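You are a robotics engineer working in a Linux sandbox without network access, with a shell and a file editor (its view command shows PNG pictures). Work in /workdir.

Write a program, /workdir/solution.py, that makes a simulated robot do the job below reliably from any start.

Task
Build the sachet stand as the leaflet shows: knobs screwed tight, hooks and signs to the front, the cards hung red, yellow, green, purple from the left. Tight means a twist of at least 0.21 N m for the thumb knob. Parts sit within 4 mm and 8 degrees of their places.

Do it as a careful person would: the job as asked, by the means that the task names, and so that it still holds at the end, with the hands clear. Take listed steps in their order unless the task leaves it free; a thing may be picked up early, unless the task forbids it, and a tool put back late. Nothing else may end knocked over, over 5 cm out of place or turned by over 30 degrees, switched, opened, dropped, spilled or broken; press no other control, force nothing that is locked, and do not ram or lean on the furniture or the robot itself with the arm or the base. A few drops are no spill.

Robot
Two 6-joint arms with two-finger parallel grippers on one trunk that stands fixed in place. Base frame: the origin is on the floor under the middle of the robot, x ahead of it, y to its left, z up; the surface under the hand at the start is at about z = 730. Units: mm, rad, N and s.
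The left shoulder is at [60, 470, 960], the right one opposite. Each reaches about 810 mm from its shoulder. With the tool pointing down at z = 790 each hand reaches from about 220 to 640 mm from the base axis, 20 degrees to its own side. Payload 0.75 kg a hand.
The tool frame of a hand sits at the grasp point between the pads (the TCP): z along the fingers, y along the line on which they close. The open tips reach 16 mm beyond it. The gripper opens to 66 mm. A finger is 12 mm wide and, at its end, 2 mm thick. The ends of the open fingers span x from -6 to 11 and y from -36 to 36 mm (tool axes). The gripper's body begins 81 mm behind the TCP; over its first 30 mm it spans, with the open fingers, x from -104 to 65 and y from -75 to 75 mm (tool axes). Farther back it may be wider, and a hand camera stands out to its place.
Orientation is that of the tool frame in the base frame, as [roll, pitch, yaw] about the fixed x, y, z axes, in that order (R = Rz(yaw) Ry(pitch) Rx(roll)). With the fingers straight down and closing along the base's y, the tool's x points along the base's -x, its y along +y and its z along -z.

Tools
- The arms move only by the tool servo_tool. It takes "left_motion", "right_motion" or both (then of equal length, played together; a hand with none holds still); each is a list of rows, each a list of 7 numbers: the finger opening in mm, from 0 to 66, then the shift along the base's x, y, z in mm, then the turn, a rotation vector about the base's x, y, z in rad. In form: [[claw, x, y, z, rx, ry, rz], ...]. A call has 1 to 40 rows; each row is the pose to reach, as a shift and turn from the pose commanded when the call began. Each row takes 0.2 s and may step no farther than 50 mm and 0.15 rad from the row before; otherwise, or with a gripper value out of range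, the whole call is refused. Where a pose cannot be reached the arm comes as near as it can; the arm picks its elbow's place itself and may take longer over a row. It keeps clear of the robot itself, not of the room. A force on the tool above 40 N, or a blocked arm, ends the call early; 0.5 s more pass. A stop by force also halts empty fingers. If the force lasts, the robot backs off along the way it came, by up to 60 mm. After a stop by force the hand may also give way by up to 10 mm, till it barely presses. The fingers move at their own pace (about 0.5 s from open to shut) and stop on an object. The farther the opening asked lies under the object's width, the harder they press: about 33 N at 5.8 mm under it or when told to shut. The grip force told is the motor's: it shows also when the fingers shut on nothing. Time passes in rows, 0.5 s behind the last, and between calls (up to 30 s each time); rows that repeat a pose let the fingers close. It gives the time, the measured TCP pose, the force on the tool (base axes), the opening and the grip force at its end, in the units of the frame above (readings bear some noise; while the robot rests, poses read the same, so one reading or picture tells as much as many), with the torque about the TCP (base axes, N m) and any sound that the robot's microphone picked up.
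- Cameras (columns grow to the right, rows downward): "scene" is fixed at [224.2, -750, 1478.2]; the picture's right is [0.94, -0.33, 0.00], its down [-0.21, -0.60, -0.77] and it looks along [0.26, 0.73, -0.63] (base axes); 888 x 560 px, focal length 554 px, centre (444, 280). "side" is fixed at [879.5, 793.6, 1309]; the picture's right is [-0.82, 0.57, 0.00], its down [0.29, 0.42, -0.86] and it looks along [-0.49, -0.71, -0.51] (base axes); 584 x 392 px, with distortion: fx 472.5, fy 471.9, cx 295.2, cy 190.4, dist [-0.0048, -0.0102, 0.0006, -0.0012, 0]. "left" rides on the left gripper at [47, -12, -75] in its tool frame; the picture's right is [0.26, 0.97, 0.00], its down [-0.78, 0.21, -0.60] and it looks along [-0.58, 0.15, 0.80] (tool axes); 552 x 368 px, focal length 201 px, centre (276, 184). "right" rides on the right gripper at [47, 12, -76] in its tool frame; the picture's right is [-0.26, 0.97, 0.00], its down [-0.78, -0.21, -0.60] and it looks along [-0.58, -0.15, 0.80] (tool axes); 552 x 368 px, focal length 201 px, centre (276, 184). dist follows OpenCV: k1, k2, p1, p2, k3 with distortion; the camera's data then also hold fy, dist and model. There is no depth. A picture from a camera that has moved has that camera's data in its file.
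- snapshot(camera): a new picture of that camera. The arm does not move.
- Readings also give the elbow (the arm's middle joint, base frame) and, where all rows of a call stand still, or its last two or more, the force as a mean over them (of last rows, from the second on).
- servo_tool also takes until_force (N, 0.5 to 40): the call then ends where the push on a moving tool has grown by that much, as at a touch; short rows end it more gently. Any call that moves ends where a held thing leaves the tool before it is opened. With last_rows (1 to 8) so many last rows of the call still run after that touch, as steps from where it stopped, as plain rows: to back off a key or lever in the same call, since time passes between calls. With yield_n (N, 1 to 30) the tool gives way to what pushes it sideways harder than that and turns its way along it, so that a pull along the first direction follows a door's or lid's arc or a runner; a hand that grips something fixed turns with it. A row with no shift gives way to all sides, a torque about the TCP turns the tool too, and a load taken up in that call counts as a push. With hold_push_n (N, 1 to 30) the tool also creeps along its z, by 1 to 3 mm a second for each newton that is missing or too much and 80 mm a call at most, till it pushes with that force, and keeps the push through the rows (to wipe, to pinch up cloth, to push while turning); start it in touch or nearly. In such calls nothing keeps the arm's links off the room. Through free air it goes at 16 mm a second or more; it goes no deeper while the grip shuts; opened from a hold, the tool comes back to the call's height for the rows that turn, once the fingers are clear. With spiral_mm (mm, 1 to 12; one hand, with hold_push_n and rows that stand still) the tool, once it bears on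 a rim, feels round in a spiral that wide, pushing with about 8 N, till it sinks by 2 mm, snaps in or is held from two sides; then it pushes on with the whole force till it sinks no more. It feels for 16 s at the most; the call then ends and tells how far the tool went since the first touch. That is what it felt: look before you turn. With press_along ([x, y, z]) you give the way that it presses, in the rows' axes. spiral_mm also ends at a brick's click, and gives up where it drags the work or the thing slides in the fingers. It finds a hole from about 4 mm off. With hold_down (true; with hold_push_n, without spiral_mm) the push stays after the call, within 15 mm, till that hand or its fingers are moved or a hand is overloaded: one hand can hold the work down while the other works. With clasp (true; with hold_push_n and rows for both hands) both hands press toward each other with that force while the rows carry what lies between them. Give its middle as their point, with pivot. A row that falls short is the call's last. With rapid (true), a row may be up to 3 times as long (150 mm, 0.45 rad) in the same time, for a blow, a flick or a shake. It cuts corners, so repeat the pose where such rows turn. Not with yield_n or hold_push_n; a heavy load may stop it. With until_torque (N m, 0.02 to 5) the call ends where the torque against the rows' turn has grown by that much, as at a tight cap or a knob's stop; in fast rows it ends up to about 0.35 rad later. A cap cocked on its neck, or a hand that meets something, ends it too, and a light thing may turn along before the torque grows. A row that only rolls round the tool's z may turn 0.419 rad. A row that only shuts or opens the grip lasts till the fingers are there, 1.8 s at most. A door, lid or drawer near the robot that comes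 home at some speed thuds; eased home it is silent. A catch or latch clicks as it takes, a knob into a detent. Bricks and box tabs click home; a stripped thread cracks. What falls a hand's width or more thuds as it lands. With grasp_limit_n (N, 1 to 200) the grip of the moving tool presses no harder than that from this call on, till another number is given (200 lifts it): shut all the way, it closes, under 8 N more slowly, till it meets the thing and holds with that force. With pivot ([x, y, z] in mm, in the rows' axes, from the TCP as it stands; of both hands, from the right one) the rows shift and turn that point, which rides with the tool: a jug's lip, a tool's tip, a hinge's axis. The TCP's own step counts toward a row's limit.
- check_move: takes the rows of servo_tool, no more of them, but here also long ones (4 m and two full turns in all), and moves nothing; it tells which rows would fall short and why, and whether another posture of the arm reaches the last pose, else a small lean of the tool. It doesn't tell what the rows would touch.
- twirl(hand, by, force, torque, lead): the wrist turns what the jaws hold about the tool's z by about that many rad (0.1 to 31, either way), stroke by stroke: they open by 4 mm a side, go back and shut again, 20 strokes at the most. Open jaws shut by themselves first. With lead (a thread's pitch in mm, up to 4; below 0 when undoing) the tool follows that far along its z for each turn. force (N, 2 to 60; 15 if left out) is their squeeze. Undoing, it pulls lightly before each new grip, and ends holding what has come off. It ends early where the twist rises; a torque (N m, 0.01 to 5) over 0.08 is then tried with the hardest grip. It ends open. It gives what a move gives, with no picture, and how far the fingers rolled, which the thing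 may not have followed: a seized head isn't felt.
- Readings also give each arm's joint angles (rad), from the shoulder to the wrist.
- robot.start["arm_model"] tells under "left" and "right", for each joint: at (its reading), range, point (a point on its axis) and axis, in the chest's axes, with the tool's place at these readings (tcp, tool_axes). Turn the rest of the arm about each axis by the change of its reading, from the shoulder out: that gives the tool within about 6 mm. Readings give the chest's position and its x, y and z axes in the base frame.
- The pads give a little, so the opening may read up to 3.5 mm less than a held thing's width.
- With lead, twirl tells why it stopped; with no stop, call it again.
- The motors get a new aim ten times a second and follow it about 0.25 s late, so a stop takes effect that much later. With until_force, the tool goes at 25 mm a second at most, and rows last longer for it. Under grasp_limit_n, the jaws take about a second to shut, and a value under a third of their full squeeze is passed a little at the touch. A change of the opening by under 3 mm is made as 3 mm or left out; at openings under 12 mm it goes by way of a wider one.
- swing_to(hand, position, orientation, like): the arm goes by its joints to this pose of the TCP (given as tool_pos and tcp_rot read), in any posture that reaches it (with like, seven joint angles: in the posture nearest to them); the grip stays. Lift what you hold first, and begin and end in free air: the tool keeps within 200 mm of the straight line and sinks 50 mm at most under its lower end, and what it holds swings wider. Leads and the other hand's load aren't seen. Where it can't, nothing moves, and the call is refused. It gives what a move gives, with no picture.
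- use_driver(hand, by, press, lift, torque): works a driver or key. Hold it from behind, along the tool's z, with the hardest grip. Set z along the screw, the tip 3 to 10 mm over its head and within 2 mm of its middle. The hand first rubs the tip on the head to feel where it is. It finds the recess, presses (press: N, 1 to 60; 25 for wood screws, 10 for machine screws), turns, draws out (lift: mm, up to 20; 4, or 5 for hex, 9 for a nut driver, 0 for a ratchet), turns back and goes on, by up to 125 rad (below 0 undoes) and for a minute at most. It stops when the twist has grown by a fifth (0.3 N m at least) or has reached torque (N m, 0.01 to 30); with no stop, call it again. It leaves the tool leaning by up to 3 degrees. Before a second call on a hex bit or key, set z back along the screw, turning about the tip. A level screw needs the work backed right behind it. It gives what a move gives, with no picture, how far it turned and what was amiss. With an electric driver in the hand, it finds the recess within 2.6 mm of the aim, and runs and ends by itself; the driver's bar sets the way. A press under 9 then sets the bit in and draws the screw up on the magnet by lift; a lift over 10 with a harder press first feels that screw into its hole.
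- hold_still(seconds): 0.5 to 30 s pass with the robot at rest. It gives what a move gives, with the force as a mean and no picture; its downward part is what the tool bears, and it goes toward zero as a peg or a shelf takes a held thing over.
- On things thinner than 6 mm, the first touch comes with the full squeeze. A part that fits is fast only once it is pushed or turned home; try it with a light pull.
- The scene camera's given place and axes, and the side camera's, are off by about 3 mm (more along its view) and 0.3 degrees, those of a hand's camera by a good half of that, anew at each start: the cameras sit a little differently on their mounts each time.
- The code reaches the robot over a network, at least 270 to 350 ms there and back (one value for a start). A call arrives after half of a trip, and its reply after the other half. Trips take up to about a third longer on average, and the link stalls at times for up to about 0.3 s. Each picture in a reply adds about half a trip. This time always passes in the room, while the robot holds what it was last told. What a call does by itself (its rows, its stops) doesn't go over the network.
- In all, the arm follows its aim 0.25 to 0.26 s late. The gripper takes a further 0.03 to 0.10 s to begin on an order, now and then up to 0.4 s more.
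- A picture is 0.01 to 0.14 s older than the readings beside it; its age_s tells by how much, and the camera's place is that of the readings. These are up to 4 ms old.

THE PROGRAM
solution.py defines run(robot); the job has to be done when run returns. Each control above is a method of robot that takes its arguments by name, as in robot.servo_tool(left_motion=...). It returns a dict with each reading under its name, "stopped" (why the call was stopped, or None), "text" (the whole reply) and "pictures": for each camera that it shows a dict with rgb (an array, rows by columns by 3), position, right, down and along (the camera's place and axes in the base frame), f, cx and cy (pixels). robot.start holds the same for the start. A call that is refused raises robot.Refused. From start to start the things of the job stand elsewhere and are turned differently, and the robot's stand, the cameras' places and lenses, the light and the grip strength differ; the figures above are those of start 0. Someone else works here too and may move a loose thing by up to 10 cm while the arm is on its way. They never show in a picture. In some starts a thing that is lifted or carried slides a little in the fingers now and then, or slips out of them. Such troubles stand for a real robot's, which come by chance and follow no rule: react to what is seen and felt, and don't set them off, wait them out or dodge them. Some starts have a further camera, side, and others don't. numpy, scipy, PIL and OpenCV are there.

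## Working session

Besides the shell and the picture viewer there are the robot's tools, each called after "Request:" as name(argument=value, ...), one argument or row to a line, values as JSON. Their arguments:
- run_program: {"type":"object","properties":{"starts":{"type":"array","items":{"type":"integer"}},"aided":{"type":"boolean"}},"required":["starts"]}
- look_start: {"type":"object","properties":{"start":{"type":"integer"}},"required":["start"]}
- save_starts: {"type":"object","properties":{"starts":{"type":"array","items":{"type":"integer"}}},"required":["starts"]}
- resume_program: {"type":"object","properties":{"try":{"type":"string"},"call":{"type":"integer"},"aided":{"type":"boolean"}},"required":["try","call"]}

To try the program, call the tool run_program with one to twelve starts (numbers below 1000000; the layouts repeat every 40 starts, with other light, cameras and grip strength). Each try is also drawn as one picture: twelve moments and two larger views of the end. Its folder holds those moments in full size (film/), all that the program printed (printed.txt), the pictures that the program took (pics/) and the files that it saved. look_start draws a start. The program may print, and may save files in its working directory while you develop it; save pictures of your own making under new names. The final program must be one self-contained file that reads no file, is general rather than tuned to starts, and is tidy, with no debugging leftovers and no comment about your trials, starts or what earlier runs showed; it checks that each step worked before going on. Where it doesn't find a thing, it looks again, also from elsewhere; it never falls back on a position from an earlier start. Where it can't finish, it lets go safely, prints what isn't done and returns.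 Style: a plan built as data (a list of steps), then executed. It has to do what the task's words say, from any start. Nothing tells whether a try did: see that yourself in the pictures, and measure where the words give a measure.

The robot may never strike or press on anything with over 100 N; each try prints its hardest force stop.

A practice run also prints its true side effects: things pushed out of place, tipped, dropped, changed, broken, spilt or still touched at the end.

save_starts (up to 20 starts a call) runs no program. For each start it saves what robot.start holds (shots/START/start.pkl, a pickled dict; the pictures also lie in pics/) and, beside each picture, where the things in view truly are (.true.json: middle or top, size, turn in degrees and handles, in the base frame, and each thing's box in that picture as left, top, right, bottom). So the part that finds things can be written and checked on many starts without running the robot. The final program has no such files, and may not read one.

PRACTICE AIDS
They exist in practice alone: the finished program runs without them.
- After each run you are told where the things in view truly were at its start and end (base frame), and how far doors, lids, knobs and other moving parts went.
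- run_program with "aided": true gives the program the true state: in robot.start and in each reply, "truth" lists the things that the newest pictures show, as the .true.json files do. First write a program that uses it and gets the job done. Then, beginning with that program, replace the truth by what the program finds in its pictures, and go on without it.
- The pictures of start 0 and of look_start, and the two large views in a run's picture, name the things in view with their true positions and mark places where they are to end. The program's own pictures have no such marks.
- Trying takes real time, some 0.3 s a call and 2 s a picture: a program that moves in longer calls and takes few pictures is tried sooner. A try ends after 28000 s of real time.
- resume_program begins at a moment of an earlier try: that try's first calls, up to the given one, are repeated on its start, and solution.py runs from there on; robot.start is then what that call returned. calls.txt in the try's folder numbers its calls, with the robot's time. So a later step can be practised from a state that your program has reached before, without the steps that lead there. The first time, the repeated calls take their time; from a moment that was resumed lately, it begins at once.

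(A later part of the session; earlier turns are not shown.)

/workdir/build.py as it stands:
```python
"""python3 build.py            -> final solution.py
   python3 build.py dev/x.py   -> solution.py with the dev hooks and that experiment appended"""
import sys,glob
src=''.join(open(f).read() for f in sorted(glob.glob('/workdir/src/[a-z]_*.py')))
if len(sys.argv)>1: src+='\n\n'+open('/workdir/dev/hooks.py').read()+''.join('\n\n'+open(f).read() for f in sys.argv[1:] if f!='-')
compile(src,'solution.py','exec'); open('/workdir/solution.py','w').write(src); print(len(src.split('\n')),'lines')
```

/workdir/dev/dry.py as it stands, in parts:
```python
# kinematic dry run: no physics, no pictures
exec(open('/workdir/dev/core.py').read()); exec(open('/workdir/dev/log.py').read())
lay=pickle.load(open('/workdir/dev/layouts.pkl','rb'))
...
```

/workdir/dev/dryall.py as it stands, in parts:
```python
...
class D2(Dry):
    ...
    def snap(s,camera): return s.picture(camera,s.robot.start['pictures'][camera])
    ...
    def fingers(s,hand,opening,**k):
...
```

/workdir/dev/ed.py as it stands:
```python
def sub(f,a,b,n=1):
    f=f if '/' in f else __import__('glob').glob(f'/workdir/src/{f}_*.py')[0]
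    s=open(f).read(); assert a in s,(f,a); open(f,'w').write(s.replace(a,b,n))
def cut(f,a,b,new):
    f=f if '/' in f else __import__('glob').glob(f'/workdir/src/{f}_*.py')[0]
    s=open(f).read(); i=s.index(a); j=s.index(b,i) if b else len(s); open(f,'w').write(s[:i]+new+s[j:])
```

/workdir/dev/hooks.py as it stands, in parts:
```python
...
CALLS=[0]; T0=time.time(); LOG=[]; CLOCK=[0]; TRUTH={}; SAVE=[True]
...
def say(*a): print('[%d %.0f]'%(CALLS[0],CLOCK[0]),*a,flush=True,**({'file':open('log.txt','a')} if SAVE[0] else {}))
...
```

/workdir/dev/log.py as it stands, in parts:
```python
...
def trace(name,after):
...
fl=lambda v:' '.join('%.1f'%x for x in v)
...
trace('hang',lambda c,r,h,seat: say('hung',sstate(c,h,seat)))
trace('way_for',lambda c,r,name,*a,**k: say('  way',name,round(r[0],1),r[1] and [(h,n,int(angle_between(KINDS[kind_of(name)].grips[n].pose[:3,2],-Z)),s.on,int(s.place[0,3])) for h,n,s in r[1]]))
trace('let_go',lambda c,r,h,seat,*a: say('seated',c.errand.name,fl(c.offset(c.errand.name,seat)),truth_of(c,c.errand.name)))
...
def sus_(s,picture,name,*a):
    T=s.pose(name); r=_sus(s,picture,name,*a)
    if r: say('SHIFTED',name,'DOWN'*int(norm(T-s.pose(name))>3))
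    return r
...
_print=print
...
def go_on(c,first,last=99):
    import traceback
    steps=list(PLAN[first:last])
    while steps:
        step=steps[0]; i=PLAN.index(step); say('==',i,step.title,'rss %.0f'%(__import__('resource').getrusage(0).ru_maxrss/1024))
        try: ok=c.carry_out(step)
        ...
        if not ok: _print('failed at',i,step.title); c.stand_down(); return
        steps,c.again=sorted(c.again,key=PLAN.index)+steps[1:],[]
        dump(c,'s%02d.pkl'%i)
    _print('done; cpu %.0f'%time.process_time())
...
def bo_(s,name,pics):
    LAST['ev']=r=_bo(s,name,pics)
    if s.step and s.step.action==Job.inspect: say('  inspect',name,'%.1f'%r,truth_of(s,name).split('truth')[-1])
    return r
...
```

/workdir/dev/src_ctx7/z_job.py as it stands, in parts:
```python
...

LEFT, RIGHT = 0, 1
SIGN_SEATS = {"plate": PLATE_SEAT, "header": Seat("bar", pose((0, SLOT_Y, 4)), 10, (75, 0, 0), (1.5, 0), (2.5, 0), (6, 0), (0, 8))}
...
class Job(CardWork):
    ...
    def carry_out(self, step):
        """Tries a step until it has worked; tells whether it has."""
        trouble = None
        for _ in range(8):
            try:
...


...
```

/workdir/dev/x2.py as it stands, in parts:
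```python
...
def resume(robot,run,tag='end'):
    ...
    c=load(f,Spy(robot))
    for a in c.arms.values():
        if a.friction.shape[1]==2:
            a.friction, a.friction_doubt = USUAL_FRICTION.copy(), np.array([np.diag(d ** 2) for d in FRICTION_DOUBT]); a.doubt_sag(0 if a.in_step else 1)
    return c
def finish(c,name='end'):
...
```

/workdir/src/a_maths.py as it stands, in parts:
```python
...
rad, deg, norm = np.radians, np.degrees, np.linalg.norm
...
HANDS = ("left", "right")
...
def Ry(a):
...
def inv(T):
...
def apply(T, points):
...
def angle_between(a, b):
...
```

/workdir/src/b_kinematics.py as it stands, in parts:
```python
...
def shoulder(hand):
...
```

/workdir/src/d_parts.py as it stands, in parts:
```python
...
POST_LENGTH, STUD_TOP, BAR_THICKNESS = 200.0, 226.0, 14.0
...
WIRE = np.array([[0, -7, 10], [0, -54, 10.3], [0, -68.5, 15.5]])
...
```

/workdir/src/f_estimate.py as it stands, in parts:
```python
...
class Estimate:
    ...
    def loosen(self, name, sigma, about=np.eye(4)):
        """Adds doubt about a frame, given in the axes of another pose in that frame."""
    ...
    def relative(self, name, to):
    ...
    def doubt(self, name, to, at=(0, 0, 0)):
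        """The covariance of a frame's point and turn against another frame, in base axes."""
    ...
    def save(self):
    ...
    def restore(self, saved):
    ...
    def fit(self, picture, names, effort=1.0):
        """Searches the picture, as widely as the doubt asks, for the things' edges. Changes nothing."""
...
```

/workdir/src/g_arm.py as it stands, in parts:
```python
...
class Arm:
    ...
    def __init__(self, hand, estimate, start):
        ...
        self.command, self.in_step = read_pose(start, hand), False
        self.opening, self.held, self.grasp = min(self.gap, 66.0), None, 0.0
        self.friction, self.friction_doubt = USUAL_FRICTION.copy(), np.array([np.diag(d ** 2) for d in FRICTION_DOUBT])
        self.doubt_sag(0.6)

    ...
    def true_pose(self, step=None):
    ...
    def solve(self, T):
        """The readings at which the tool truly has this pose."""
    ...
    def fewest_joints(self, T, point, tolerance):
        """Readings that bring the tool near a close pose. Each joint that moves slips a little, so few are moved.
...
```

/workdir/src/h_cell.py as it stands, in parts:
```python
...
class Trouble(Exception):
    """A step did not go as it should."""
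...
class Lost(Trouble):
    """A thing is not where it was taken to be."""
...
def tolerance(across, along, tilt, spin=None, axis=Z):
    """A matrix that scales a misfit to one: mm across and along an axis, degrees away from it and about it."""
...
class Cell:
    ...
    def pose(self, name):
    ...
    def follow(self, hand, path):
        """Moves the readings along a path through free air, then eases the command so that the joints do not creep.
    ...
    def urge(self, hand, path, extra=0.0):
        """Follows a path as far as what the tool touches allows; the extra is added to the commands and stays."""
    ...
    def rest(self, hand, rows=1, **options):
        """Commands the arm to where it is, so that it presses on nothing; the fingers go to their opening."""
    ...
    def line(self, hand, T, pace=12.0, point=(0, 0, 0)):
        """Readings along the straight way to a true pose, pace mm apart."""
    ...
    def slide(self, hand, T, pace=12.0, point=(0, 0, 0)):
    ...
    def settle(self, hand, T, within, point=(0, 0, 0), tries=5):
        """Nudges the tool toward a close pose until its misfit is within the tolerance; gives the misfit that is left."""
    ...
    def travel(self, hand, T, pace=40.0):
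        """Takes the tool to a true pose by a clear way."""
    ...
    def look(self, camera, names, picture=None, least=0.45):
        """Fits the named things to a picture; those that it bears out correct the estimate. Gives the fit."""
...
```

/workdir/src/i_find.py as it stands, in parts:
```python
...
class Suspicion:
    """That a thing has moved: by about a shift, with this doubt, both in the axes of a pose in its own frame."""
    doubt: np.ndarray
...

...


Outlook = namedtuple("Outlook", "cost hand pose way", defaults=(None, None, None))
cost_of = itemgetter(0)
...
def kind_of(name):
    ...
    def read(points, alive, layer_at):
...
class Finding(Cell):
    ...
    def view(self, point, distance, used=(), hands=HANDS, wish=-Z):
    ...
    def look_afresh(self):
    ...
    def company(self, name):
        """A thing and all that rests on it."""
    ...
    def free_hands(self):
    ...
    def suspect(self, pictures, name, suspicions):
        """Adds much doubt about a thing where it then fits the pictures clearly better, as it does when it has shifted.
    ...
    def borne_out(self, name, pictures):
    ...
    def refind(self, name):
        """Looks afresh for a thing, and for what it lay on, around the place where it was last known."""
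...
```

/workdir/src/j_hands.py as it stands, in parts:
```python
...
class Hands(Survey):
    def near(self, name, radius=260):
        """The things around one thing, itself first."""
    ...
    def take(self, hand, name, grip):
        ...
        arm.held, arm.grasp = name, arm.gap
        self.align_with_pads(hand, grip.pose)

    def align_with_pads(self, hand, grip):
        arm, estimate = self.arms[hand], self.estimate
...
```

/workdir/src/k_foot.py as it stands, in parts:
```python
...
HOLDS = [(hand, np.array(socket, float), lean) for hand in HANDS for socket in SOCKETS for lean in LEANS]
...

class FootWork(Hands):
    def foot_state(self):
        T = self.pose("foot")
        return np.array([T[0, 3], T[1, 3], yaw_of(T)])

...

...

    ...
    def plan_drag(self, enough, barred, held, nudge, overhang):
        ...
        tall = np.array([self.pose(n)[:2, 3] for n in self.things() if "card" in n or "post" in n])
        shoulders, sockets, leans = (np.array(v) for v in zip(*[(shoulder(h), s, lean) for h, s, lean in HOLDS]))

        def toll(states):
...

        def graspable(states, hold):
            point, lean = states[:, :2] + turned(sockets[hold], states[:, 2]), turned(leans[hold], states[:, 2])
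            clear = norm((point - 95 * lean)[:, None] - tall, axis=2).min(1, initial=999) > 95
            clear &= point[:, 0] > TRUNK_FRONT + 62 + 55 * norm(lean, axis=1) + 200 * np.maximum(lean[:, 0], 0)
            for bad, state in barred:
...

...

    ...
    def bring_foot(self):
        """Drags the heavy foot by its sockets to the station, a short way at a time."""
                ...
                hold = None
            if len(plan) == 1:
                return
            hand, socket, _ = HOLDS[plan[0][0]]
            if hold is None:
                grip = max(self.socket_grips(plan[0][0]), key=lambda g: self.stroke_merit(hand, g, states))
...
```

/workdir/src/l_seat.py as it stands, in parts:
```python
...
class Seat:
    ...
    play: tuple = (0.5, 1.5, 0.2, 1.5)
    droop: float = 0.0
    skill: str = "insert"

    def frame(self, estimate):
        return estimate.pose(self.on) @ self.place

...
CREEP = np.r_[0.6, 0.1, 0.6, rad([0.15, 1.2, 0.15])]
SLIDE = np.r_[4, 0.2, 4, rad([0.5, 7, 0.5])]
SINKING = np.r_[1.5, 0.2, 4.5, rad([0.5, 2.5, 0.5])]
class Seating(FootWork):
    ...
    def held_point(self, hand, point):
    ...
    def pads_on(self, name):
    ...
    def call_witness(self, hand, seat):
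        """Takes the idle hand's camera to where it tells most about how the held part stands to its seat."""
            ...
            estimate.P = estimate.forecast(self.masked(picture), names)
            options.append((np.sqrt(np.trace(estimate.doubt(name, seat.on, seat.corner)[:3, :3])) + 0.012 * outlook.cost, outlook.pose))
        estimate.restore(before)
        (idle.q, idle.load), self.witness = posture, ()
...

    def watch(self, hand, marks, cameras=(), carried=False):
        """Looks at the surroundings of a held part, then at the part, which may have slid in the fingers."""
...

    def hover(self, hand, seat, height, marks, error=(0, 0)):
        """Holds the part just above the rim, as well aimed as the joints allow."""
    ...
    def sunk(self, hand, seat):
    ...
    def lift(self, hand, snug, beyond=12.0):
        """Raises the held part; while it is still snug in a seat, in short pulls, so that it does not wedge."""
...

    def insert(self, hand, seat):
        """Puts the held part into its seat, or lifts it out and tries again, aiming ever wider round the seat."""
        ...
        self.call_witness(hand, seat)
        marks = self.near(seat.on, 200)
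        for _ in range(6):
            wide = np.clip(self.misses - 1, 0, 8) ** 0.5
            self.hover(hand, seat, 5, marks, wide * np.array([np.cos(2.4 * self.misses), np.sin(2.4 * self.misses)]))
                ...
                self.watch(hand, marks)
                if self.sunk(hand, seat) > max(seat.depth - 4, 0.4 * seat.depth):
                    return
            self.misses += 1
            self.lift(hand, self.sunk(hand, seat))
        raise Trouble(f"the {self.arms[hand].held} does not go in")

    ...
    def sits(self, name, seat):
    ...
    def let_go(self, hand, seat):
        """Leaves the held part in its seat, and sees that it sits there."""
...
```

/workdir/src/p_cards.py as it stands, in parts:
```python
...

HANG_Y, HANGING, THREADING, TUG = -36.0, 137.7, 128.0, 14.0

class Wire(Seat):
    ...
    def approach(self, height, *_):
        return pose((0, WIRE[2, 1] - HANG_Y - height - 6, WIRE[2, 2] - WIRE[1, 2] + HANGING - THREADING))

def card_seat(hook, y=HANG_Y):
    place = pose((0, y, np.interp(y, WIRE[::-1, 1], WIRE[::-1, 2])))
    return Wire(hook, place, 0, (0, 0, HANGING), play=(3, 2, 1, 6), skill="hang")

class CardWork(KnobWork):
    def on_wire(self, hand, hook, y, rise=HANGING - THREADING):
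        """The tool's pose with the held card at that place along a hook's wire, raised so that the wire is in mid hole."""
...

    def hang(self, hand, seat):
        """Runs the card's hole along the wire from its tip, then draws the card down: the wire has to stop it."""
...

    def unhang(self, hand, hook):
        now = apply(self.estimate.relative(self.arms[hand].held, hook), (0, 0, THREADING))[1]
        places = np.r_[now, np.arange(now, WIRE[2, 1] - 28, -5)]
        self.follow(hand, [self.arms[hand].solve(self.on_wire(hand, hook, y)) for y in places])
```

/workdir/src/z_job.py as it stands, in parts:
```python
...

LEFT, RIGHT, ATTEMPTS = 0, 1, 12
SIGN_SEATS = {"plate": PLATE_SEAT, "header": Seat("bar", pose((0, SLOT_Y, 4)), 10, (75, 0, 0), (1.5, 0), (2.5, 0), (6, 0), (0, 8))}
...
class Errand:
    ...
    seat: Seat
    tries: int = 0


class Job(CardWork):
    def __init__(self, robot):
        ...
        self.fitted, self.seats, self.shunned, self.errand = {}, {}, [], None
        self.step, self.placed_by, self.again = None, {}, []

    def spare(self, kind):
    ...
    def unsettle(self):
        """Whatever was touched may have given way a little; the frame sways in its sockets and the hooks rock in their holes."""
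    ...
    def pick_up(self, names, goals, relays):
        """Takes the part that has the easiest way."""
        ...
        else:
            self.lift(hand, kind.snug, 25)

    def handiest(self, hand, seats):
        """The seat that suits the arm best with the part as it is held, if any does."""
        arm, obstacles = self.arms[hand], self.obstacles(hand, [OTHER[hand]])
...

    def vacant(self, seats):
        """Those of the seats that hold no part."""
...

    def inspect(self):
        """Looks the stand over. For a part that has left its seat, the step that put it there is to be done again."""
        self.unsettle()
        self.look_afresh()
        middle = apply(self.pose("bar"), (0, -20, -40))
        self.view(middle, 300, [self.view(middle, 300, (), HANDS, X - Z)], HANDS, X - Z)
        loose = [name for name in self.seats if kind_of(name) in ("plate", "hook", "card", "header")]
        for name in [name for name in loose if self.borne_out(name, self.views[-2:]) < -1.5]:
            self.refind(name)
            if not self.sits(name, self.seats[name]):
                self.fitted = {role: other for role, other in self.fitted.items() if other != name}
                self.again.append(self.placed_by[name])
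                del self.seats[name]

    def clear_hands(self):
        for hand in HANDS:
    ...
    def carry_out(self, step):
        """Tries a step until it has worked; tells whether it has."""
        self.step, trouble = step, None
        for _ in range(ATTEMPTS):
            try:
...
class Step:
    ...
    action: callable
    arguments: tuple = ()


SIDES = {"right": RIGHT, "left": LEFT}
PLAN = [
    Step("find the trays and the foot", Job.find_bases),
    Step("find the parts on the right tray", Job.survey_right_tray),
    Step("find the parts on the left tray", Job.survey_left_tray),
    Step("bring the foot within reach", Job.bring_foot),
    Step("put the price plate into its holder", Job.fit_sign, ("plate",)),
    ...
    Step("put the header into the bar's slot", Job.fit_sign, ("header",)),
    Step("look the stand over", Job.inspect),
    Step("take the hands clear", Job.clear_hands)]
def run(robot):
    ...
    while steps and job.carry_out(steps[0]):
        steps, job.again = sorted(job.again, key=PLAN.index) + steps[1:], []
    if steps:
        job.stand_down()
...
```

```bash
cd /workdir && cp -r src dev/src_ctx12 && cat > /tmp/e1.py <<'EOF'
exec(open('/workdir/dev/ed.py').read())
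# witness weighting
sub('l','''    droop: float = 0.0
    skill: str = "insert"
''','''    droop: float = 0.0
    care: tuple = (1, 1, 1)
    skill: str = "insert"
''')
sub('l','''            options.append((np.sqrt(np.trace(estimate.doubt(name, seat.on, seat.corner)[:3, :3])) + 0.012 * outlook.cost, outlook.pose))
''','''            axes, doubt = self.pose(name)[:3, :3] * seat.care, estimate.doubt(name, seat.on, seat.corner)[:3, :3]
            options.append((np.sqrt(np.trace(axes.T @ doubt @ axes)) + 0.012 * outlook.cost, outlook.pose))
''')
# insert checks
sub('l','''                if self.sunk(hand, seat) > max(seat.depth - 4, 0.4 * seat.depth):
                    return
            self.misses += 1
            self.lift(hand, self.sunk(hand, seat))
''','''                if self.is_home(name, seat):
                    return
            self.misses += 1
            self.lift(hand, self.sunk(hand, seat))
            self.estimate.loosen(name, 2 * CREEP, self.pads_on(name))
''')
sub('l','''        marks = self.near(seat.on, 200)
        for _ in range(6):''','''        name, marks = self.arms[hand].held, self.near(seat.on, 200)
        for _ in range(6):''')
sub('l','''raise Trouble(f"the {self.arms[hand].held} does not go in")''','''raise Trouble(f"the {name} does not go in")''')
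sub('l','''    def insert(self, hand, seat):''','''    def is_home(self, name, seat):
        """Tells whether a part stands upright at the bottom of its seat, not on its rim and not beside it."""
        offset, tilt = self.offset(name, seat), angle_between(self.pose(name)[:3, 2], seat.frame(self.estimate)[:3, 2])
        return -5 < offset[2] < min(4, 0.6 * seat.depth) and norm(offset[:2]) < 6 and tilt < 10

    def insert(self, hand, seat):''')
# cards
sub('p','play=(3, 2, 1, 6), skill="hang")','play=(3, 2, 1, 6), care=(1, 0.2, 1), skill="hang")')
cut('p','    def hang(self','    def unhang','''    def along_wire(self, name, hook):
        return apply(self.estimate.relative(name, hook), (0, 0, THREADING))[1]

    def run_along(self, hand, hook, end):
        """Moves the held card along the wire, to that place."""
        start = self.along_wire(self.arms[hand].held, hook)
        places = np.linspace(start, end, int(abs(end - start) / 4.5) + 2)
        self.follow(hand, [self.arms[hand].solve(self.on_wire(hand, hook, y)) for y in places[int(end > start):]])

    def threaded(self, hand, hook):
        """How far the wire has gone through the held card. A card that misses it bends the arm and tips the stand back."""
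        before = self.estimate.save()
        self.estimate.loosen("bar", [0, 0, 0, rad(2.5), 0, 0], pose(-POST_LENGTH * Z))
        for camera in (*(self.witness or ["scene"]), hand):
            self.look(camera, self.company("bar"))
        way = self.along_wire(self.arms[hand].held, hook) - TIP_Y
        self.estimate.restore(before)
        return way

    def hang(self, hand, seat):
        """Runs the card's hole along the wire from its tip, then draws the card down: the wire has to stop it."""
        arm, hook, marks = self.arms[hand], seat.on, self.near(seat.on, 200)
        self.travel(hand, self.on_wire(hand, hook, TIP_Y - 28))
        self.call_witness(hand, seat)
        self.watch(hand, marks, () if self.witness else ("scene", "side"), True)
        self.slide(hand, self.on_wire(hand, hook, TIP_Y - 10), 6)
        for _ in range(3):
            self.watch(hand, marks, (), self.misses > 0)
            goal, point = self.on_wire(hand, hook, TIP_Y - 10), self.held_point(hand, (0, 0, THREADING))
            within = tolerance(1.8, 4, 3, axis=self.pose("bar")[:3, 1])
            if arm.fewest_joints(goal, point, within)[1] < 1.3:
                break
            self.settle(hand, goal, within, point, 3)
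        self.run_along(hand, hook, TIP_Y + 16)
        if self.threaded(hand, hook) > 7:
            self.run_along(hand, hook, HANG_Y)
            self.urge(hand, self.line(hand, self.on_wire(hand, hook, HANG_Y, -TUG), 4))
            drop = -self.offset(arm.held, seat)[2]
            self.rest(hand)
            if abs(drop) < 0.75 * TUG:
                return
        self.misses += 1
        self.unhang(hand, hook)
        self.estimate.loosen(arm.held, 2 * CREEP, self.pads_on(arm.held))
        raise Trouble("the wire has missed the card's hole")

''')
cut('p','    def unhang',None,'''    def unhang(self, hand, hook):
        self.run_along(hand, hook, TIP_Y - 28)
''')
sub('p','HANG_Y, HANGING, THREADING, TUG = -36.0, 137.7, 128.0, 14.0','TIP_Y, HANG_Y, HANGING, THREADING, TUG = WIRE[2, 1], -36.0, 137.7, 128.0, 14.0')
sub('p','pose((0, WIRE[2, 1] - HANG_Y - height - 6,','pose((0, TIP_Y - HANG_Y - height - 6,')
# job
sub('z','''        self.step, self.placed_by, self.again = None, {}, []
''','')
cut('z','        for _ in range(6):\n            if len(self.free_hands()) == 2:','    def vacant','''        if ("post", RIGHT) not in self.fitted and norm(self.foot_state()[:2] - self.station[:2]) > 25:
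            self.bring_foot()
        for _ in range(6):
            if len(self.free_hands()) == 2:
                if self.errand and self.arrived(role, goals) and self.borne_out(self.errand.name, self.views) > 0:
                    return self.tick_off(role)
                self.pick_up(names, goals, relays)
            errand = self.errand
            errand.tries += 1
            if errand.tries > 2:
                errand.seat, errand.tries = self.handiest(errand.hand, relays(errand.name)) or errand.seat, 1
                self.shunned += [(errand.name, errand.hand, errand.grip)] * 2
            self.unsettle()
            getattr(self, errand.seat.skill)(errand.hand, errand.seat)
            errand.delivered = any(errand.seat.on == goal.on and np.allclose(errand.seat.place, goal.place) for goal in goals)
            self.let_go(errand.hand, errand.seat)
            if errand.delivered:
                return self.tick_off(role)
        raise Trouble(f"the {self.errand.name} does not get to its place")

    def tick_off(self, role):
        name, seat = self.errand.name, self.errand.seat
        self.fitted[role], self.seats[name], self.errand, self.shunned, self.misses = name, seat, None, [], 0

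''')
sub('z','''                if self.errand and self.arrived(role, goals) and self.borne_out(self.errand.name, self.views) > 0:
                    return self.tick_off(role)
''','''                if self.errand and self.errand.delivered and self.still_seated(self.errand.name, self.errand.seat):
                    return self.tick_off(role)
''')
sub('z','''    def tick_off(self, role):''','''    def still_seated(self, name, seat):
        """Takes another look at a part that did not seem to sit in its seat."""
        self.refind(name)
        return self.estimate.frames[name].parent == seat.on and self.sits(name, seat)

    def tick_off(self, role):''')
sub('z','''    tries: int = 0
''','''    tries: int = 0
    delivered: bool = False
''')
cut('z','    def inspect','    def clear_hands','''    def inspect(self):
        """Looks the stand over for parts that have left their seats."""
        self.unsettle()
        self.look_afresh()
        middle = apply(self.pose("bar"), (0, -20, -40))
        self.view(middle, 300, [self.view(middle, 300, (), HANDS, X - Z)], HANDS, X - Z)
        loose = [name for name in self.seats if kind_of(name) in ("plate", "hook", "card", "header")]
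        for name in [name for name in loose if self.borne_out(name, self.views[-2:]) < -1.5]:
            if not self.still_seated(name, self.seats[name]):
                raise Trouble(f"the {name} has left its place")

''')
sub('z','''        self.step, trouble = step, None
        for _ in range(ATTEMPTS):''','''        trouble = None
        for _ in range(step.attempts):''')
sub('z','LEFT, RIGHT, ATTEMPTS = 0, 1, 12','LEFT, RIGHT = 0, 1')
sub('z','''    arguments: tuple = ()
''','''    arguments: tuple = ()
    attempts: int = 12
''')
sub('z','Step("look the stand over", Job.inspect),','Step("see that all parts have kept their places", Job.inspect, attempts=2),')
sub('z','''        steps, job.again = sorted(job.again, key=PLAN.index) + steps[1:], []
''','''        steps.pop(0)
''')
sub('z','''            self.lift(hand, kind.snug, 25)
''','''            self.lift(hand, kind.snug, 25)
        if name == "bar":
            self.watch(hand, [], ("scene", "side"))
''')
# foot with free hands only; station
sub('k','''            if len(plan) == 1:
                return
''','''            if len(plan) == 1:
                self.station = self.foot_state()
                return
''')
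sub('k','''class FootWork(Hands):
''','''class FootWork(Hands):
    station = None

''')
sub('k','''        shoulders, sockets, leans = (np.array(v) for v in zip(*[(shoulder(h), s, lean) for h, s, lean in HOLDS]))
''','''        shoulders, free, sockets, leans = map(np.array, zip(*[(shoulder(h), h in self.free_hands(), s, lean) for h, s, lean in HOLDS]))
''')
sub('k','''            clear = norm((point - 95 * lean)[:, None] - tall, axis=2).min(1, initial=999) > 95
''','''            clear = free[hold] & (norm((point - 95 * lean)[:, None] - tall, axis=2).min(1, initial=999) > 95)
''')
# dev log
sub('dev/log.py','''        steps,c.again=sorted(c.again,key=PLAN.index)+steps[1:],[]
''','''        steps.pop(0)
''')
sub('dev/log.py','''step=steps[0]; i=PLAN.index(step);''','''c.step=step=steps[0]; i=PLAN.index(step);''')
sub('dev/log.py','''    if s.step and s.step.action''','''    if getattr(s,'step',None) and s.step.action''')
sub('dev/log.py','''trace('way_for',''','''trace('threaded',lambda c,r,h,hook: say('  threaded %.1f'%r))
trace('is_home',lambda c,r,name,seat: say('  home',r,fl(c.offset(name,seat)),'tilt %.1f'%angle_between(c.pose(name)[:3,2],Z)))
trace('unhang',lambda c,r,h,hook: say('  unhung'))
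trace('way_for',''')
EOF
python3 /tmp/e1.py && cat dev/hooks.py | head -70
```

```text
# ======== dev hooks
import pickle,time,os,json,sys
np.set_printoptions(precision=2,suppress=True,linewidth=200)
CALLS=[0]; T0=time.time(); LOG=[]; CLOCK=[0]; TRUTH={}; SAVE=[True]
class Spy:
    def __init__(s,r): s._r=r; s.start=r.start; s.Refused=r.Refused; s._truth(r.start)
    def _truth(s,r):
        t2={}
        for t in r.get('truth') or []: t2.setdefault(t['name'],[]).append(t)
        TRUTH.update(t2)
    def __getattr__(s,n):
        def f(**k):
            CALLS[0]+=1; r=getattr(s._r,n)(**k); CLOCK[0]=r.get('clock',CLOCK[0]); s._truth(r)
            odd=[l for l in r['text'].split('\n') if not l.startswith(('left_','right_','left joints','right joints','clock','chest','taken','picture','truth','stops so far')) and l.strip()]
            if n!='snapshot' and (r['stopped'] or odd): say('  <%s> %s'%(n,(r['stopped'] or ' / '.join(odd)).replace('; the commanded pose is now the measured one','').replace('stopped in row','row')[:200]),*[o[-42:] for o in odd if 'first touch' in o])
            return r
        return f
def say(*a): print('[%d %.0f]'%(CALLS[0],CLOCK[0]),*a,flush=True,**({'file':open('log.txt','a')} if SAVE[0] else {}))
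def short(n): return n.replace(' card','').replace('left tray','LT').replace('right tray','RT').replace('hook ','h').replace('post ','p').replace('knob ','k')
def overlay(E,pic,names,step=None,k=2,gain=1.3):
    im=np.clip(255*(pic.rgb[:,:,::-1]/255.)**(1/gain),0,255).astype('uint8'); im=cv2.resize(im,None,fx=k,fy=k,interpolation=cv2.INTER_CUBIC)
    eye=inv(E.pose(pic.name,step))
    for n in names:
        s=E.sighting(pic,n,step)
        for (u,v),o in zip(pic.project(apply(eye@E.pose(n,step),s.points)),s.outline):
            cv2.circle(im,(int(round(((u+.5)*k-.5)*16)),int(round(((v+.5)*k-.5)*16))),int(8*min(k,1.6)),(0,255,0) if o else (0,255,255),-1,cv2.LINE_AA,4)
    return im
def dump(cell,name,**extra):
    robot,cell.robot=cell.robot,None
    shapes={n:f.shape for n,f in cell.estimate.frames.items()}
    for f in cell.estimate.frames.values(): f.shape=bool(f.shape)
    frames=cell.estimate.frames; cell.estimate.frames={n:dict(f.__dict__) for n,f in frames.items()}
    d=dict(cell={k:v for k,v in cell.__dict__.items() if k not in('arms','estimate','views','errand','step','placed_by','again','seats')},seats={n:(type(v).__name__,dict(v.__dict__)) for n,v in cell.__dict__.get('seats',{}).items()},P=cell.estimate.P.astype('f4' if 'data' in extra else 'f8'),frames=cell.estimate.frames,arms={h:{k:v for k,v in a.__dict__.items() if k!='estimate'} for h,a in cell.arms.items()},calls=CALLS[0],**extra)
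    pickle.dump(d,open(name,'wb'))
    cell.estimate.frames=frames; cell.robot=robot
    for n,f in frames.items(): f.shape=shapes[n]
def load(name,robot=None,cls=None):
    d=pickle.load(open(name,'rb')); cls=cls or globals().get('Job',Cell); c=cls.__new__(cls); c.__dict__.update(d['cell']); c.robot=robot; c.views=[]; c.errand=None; c.step=None; c.placed_by={}; c.again=[]; c.__dict__.setdefault('unsurveyed',set()); c.seats={n:globals()[k](**v) for n,(k,v) in d.get('seats',{}).items()}; E=c.estimate=Estimate(); E.P=d['P'].astype('f8')
    E.frames={n:Frame(**{**f,'shape':SHAPES[n] if f['shape'] else None}) for n,f in d['frames'].items()}; c.arms={}
    for h,v in d['arms'].items():
        a=c.arms[h]=Arm.__new__(Arm); a.__dict__.update(v); a.estimate=E; E.arms[a.tool]=a
    CALLS[0]=d['calls']; c.extra=d; return c
_look,_picture=Cell.look,Cell.picture
def picture_(s,camera,data):
    p=_picture(s,camera,data); p.data={k:v for k,v in data.items()}; p.call=CALLS[0]; return p
def look_(s,camera,names,picture=None,**k):
    picture=picture or s.snap(camera); t=time.process_time(); tag='%04d_%s'%(picture.call,camera)
    if SAVE[0]:
        os.makedirs('o',exist_ok=True)
        while os.path.exists(f'o/{tag}.pkl'): tag+='x'
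        dump(s,f'o/{tag}.pkl',data={k:v for k,v in picture.data.items() if k!='rgb'},names=list(names),camera=camera,call=picture.call)
    fit=_look(s,camera,names,picture,**k)
    say('  look',camera,'z%.1f'%fit.surprise,' '.join('%s:%d/%d'%(short(n),100*fit.support[n],fit.counts[n]) for n in fit.counts if fit.counts[n]>4),'(%.1fs)'%(time.process_time()-t))
    if SAVE[0]: cv2.imwrite(f'o/{tag}.jpg',overlay(s.estimate,picture,names,k=1.5),[1,80])
    return fit
Cell.look,Cell.picture=look_,picture_
def show(T): return '(%.1f %.1f %.1f | %.1f %.1f %.1f)'%(*T[:3,3],*Rotation.from_matrix(T[:3,:3]).as_euler('xyz',degrees=True))
def from_truth(cell):
    E=cell.estimate; T=TRUTH; put=lambda n,p,b,s: E.put(n,p,b,s,SHAPES[n])
    fl=lambda t,z=TABLE: flat(*t['centre'][:2],z,rad(t['yaw']))
    put('foot',None,fl(T['sachet stand foot'][0]),spread(1,.05,.1,.6))
    P=T['square post']; L=flat(*np.mean([p['centre'][:2] for p in P],0),TABLE,rad(P[0]['yaw']))
    put('left tray',None,L,spread(1,.05,.1,.6)); put('right tray',None,fl(T['spice header'][0]),spread(1,.05,.1,.6))
    for i,x in ((1,-35),(2,35)): put(f'post {i}','left tray',pose((x,0,8)),spread(.4,.5,.1,1))
    for i in range(4): put(f'hook {i+1}','left tray',pose((-30+48*i,-155,22),Rx(rad(3))),spread(.4,1.5,.4,2))
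    for i,t in enumerate(T['thumb knob']): put(f'knob {i+1}','left tray',inv(L)@fl(t,TABLE+8),spread(1,.1,.1,2))
    t=T['cross bar'][0]; put('bar','left tray',inv(L)@fl(t,t['centre'][2]-7),spread(1,.5,.5,.6))
    put('plate','right tray',pose((0,-90,8)),spread(.4,1,.1,.5)); put('header','right tray',pose((0,0,8)),spread(.4,1,.1,.3))
    for c,x in (('green',-96),('red',-32),('purple',32),('yellow',96)): put(c+' card','right tray',pose((x,125,8)),spread(.5,1,.1,1))
```

```bash
cd /workdir && cat > /tmp/e2.py <<'EOF'
exec(open('/workdir/dev/ed.py').read())
cut('i','    """That a thing has moved: by about a shift','Outlook = named','''    """That a thing has made about this move, with this doubt in the axes of a pose; both are given in its own frame."""
    doubt: np.ndarray
    about: np.ndarray = field(default_factory=pose)
    move: np.ndarray = field(default_factory=pose)
    margin: float = 0.11

    def raise_about(self, estimate, name):
        estimate.frames[name].base = estimate.frames[name].base @ self.move
        estimate.loosen(name, self.doubt, self.about)


''')
cut('l','    def watch(self','    def hover','''    def slides(self, hand, carried):
        """How a held part may have moved in the fingers: any way, straight down when carried, or not after all."""
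        arm = self.arms[hand]
        pads, down = self.pads_on(arm.held), -arm.true_pose()[2, :3]
        plumb, undone = pads @ pose(R=Ry(np.arctan2(down[0], down[2]))), inv(self.estimate.relative(arm.held, arm.tool)) @ arm.taken
        yield Suspicion(SLIDE, pads, margin=0.05 if self.misses else 0.1)
        if norm(apply(undone, pads[:3, 3]) - pads[:3, 3]) > 6:
            yield Suspicion(2 * CREEP, pads, undone, 0.02)
        if carried:
            yield Suspicion(SINKING, plumb, pose(10 * plumb[:3, 2]), 0.02 if self.misses else 0.06)

    def watch(self, hand, marks, cameras=(), carried=False):
        """Looks at the surroundings of a held part, then at the part, which may have slid in the fingers."""
        name = self.arms[hand].held
        pictures = [self.snap(camera) for camera in (*self.witness, hand, *cameras) if camera in self.grey]
        marks = [n for n in marks if n != name]
        fits = [self.look(picture.name, marks, picture) for picture in pictures]
        shares = [fit.share for fit in fits if sum(fit.counts.values()) > 150]
        if shares and max(shares) < 0.45:
            raise Lost(marks[0])
        self.estimate.loosen(name, CREEP, self.pads_on(name))
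        self.suspect(pictures[:len(self.witness) + 1], name, list(self.slides(hand, carried)))
        for picture in pictures:
            self.look(picture.name, [name], picture)

''')
sub('j','''        self.align_with_pads(hand, grip.pose)
''','''        self.align_with_pads(hand, grip.pose)
        arm.taken = estimate.relative(name, arm.tool)
''')
sub('g','''        self.opening, self.held, self.grasp = min(self.gap, 66.0), None, 0.0
''','''        self.opening, self.held, self.taken, self.grasp = min(self.gap, 66.0), None, None, 0.0
''')
sub('z','''        self.refind(name)
        return self.estimate.frames''','''        if self.refound != name:
            self.refind(name)
        return self.estimate.frames''')
sub('dev/hooks.py','''    CALLS[0]=d['calls']; c.extra=d; return c''','''    for a in c.arms.values():
        if a.held and getattr(a,'taken',None) is None: a.taken=E.relative(a.held,a.tool)
    if 'foot' in E.frames and c.__dict__.get('station') is None: c.station=c.foot_state()
    CALLS[0]=d['calls']; c.extra=d; return c''')
sub('dev/hooks.py','''            CALLS[0]+=1; r=''','''            if CLOCK[0]>CAP[0]: raise TimeoutError('cap')
            CALLS[0]+=1; r=''')
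sub('dev/hooks.py','CALLS=[0];','CAP=[3400]; CALLS=[0];')
sub('dev/log.py','''        except Exception: say('CRASH\'''','''        except TimeoutError: say('CAPPED'); _print('capped at',i,step.title); return
        except Exception: say('CRASH\'''')
sub('dev/log.py','''    if r: say('SHIFTED',name,'DOWN'*int(norm(T-s.pose(name))>3))''','''    if r: say('SHIFTED',name,fl((s.pose(name)-T)[:3,3]))''')
EOF
python3 /tmp/e2.py && grep -n "watch(" src/*.py | cut -c1-140 && cd dev && time python3 dryall.py -v 3 5 22 2>&1 | cut -c1-400; grep -n "Suspicion\|SINKING" *.py | cut -c1-120
```

```text
src/l_seat.py:134:    def watch(self, hand, marks, cameras=(), carried=False):
src/l_seat.py:152:            self.watch(hand, marks, ("scene", "side") * (first and not self.witness), first)
src/l_seat.py:211:                self.watch(hand, marks)
src/l_seat.py:223:        self.watch(hand, self.near(arm.held), ("scene", "side"), True)
src/n_bar.py:32:                self.watch(hand, ["foot"])
src/n_bar.py:42:            self.watch(hand, ["foot"], ("scene",))
src/p_cards.py:53:        self.watch(hand, marks, () if self.witness else ("scene", "side"), True)
src/p_cards.py:56:            self.watch(hand, marks, (), self.misses > 0)
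src/z_job.py:67:            self.watch(hand, [], ("scene", "side"))
3 40s foot(301,-29,-90) plaR0(0) p1L55(0) p2L55(0) barL34(12) k2L0(13) k2R32(3) screwR k1L0(1) screwL h3L30(18) h3R15(4) h2L30(19) h2R15(4) h1L30(8) h4L0(1) redR20(3) yelR0(2) greR0(0) purR0(0) heaR15(1)  
5 63s foot(310,-152,-88) plaR0(0) p1L55(10) p1R55(0) p2L55(0) barL0^(36) barL44*(16) k2L32(14) k2R0(1) screwR k1L22(6) screwR h1L42(26) h1R0(1) h2L25*(34) h2R0(1) h3L42*(24) h4L25*(23) redR0(0) yelR0(0) greR0(0) purR0(0) heaR0(0)  
22 36s foot(351,48,-90) plaR15(1) p2L70(5) p1L55(21) barL12(5) k1L38(12) screwR k2L0(1) screwL h3L42(11) h4L42(5) h1L0(2) h2L0(1) redR32(14) redL0(0) yelR20(12) greR32(7) purR20(3) heaR30(9)  
real	2m20.337s
user	2m27.544s
sys	0m0.258s
```

```bash
cd /workdir && python3 build.py dev/log.py && df -h /workdir | tail -1 && free -m | head -2 && nproc
```

```text
3131 lines
/dev/vda        252G  9.8G   72G  12% /
               total        used        free      shared  buff/cache   available
Mem:            3984         405        3489          13         343        3579
2
```

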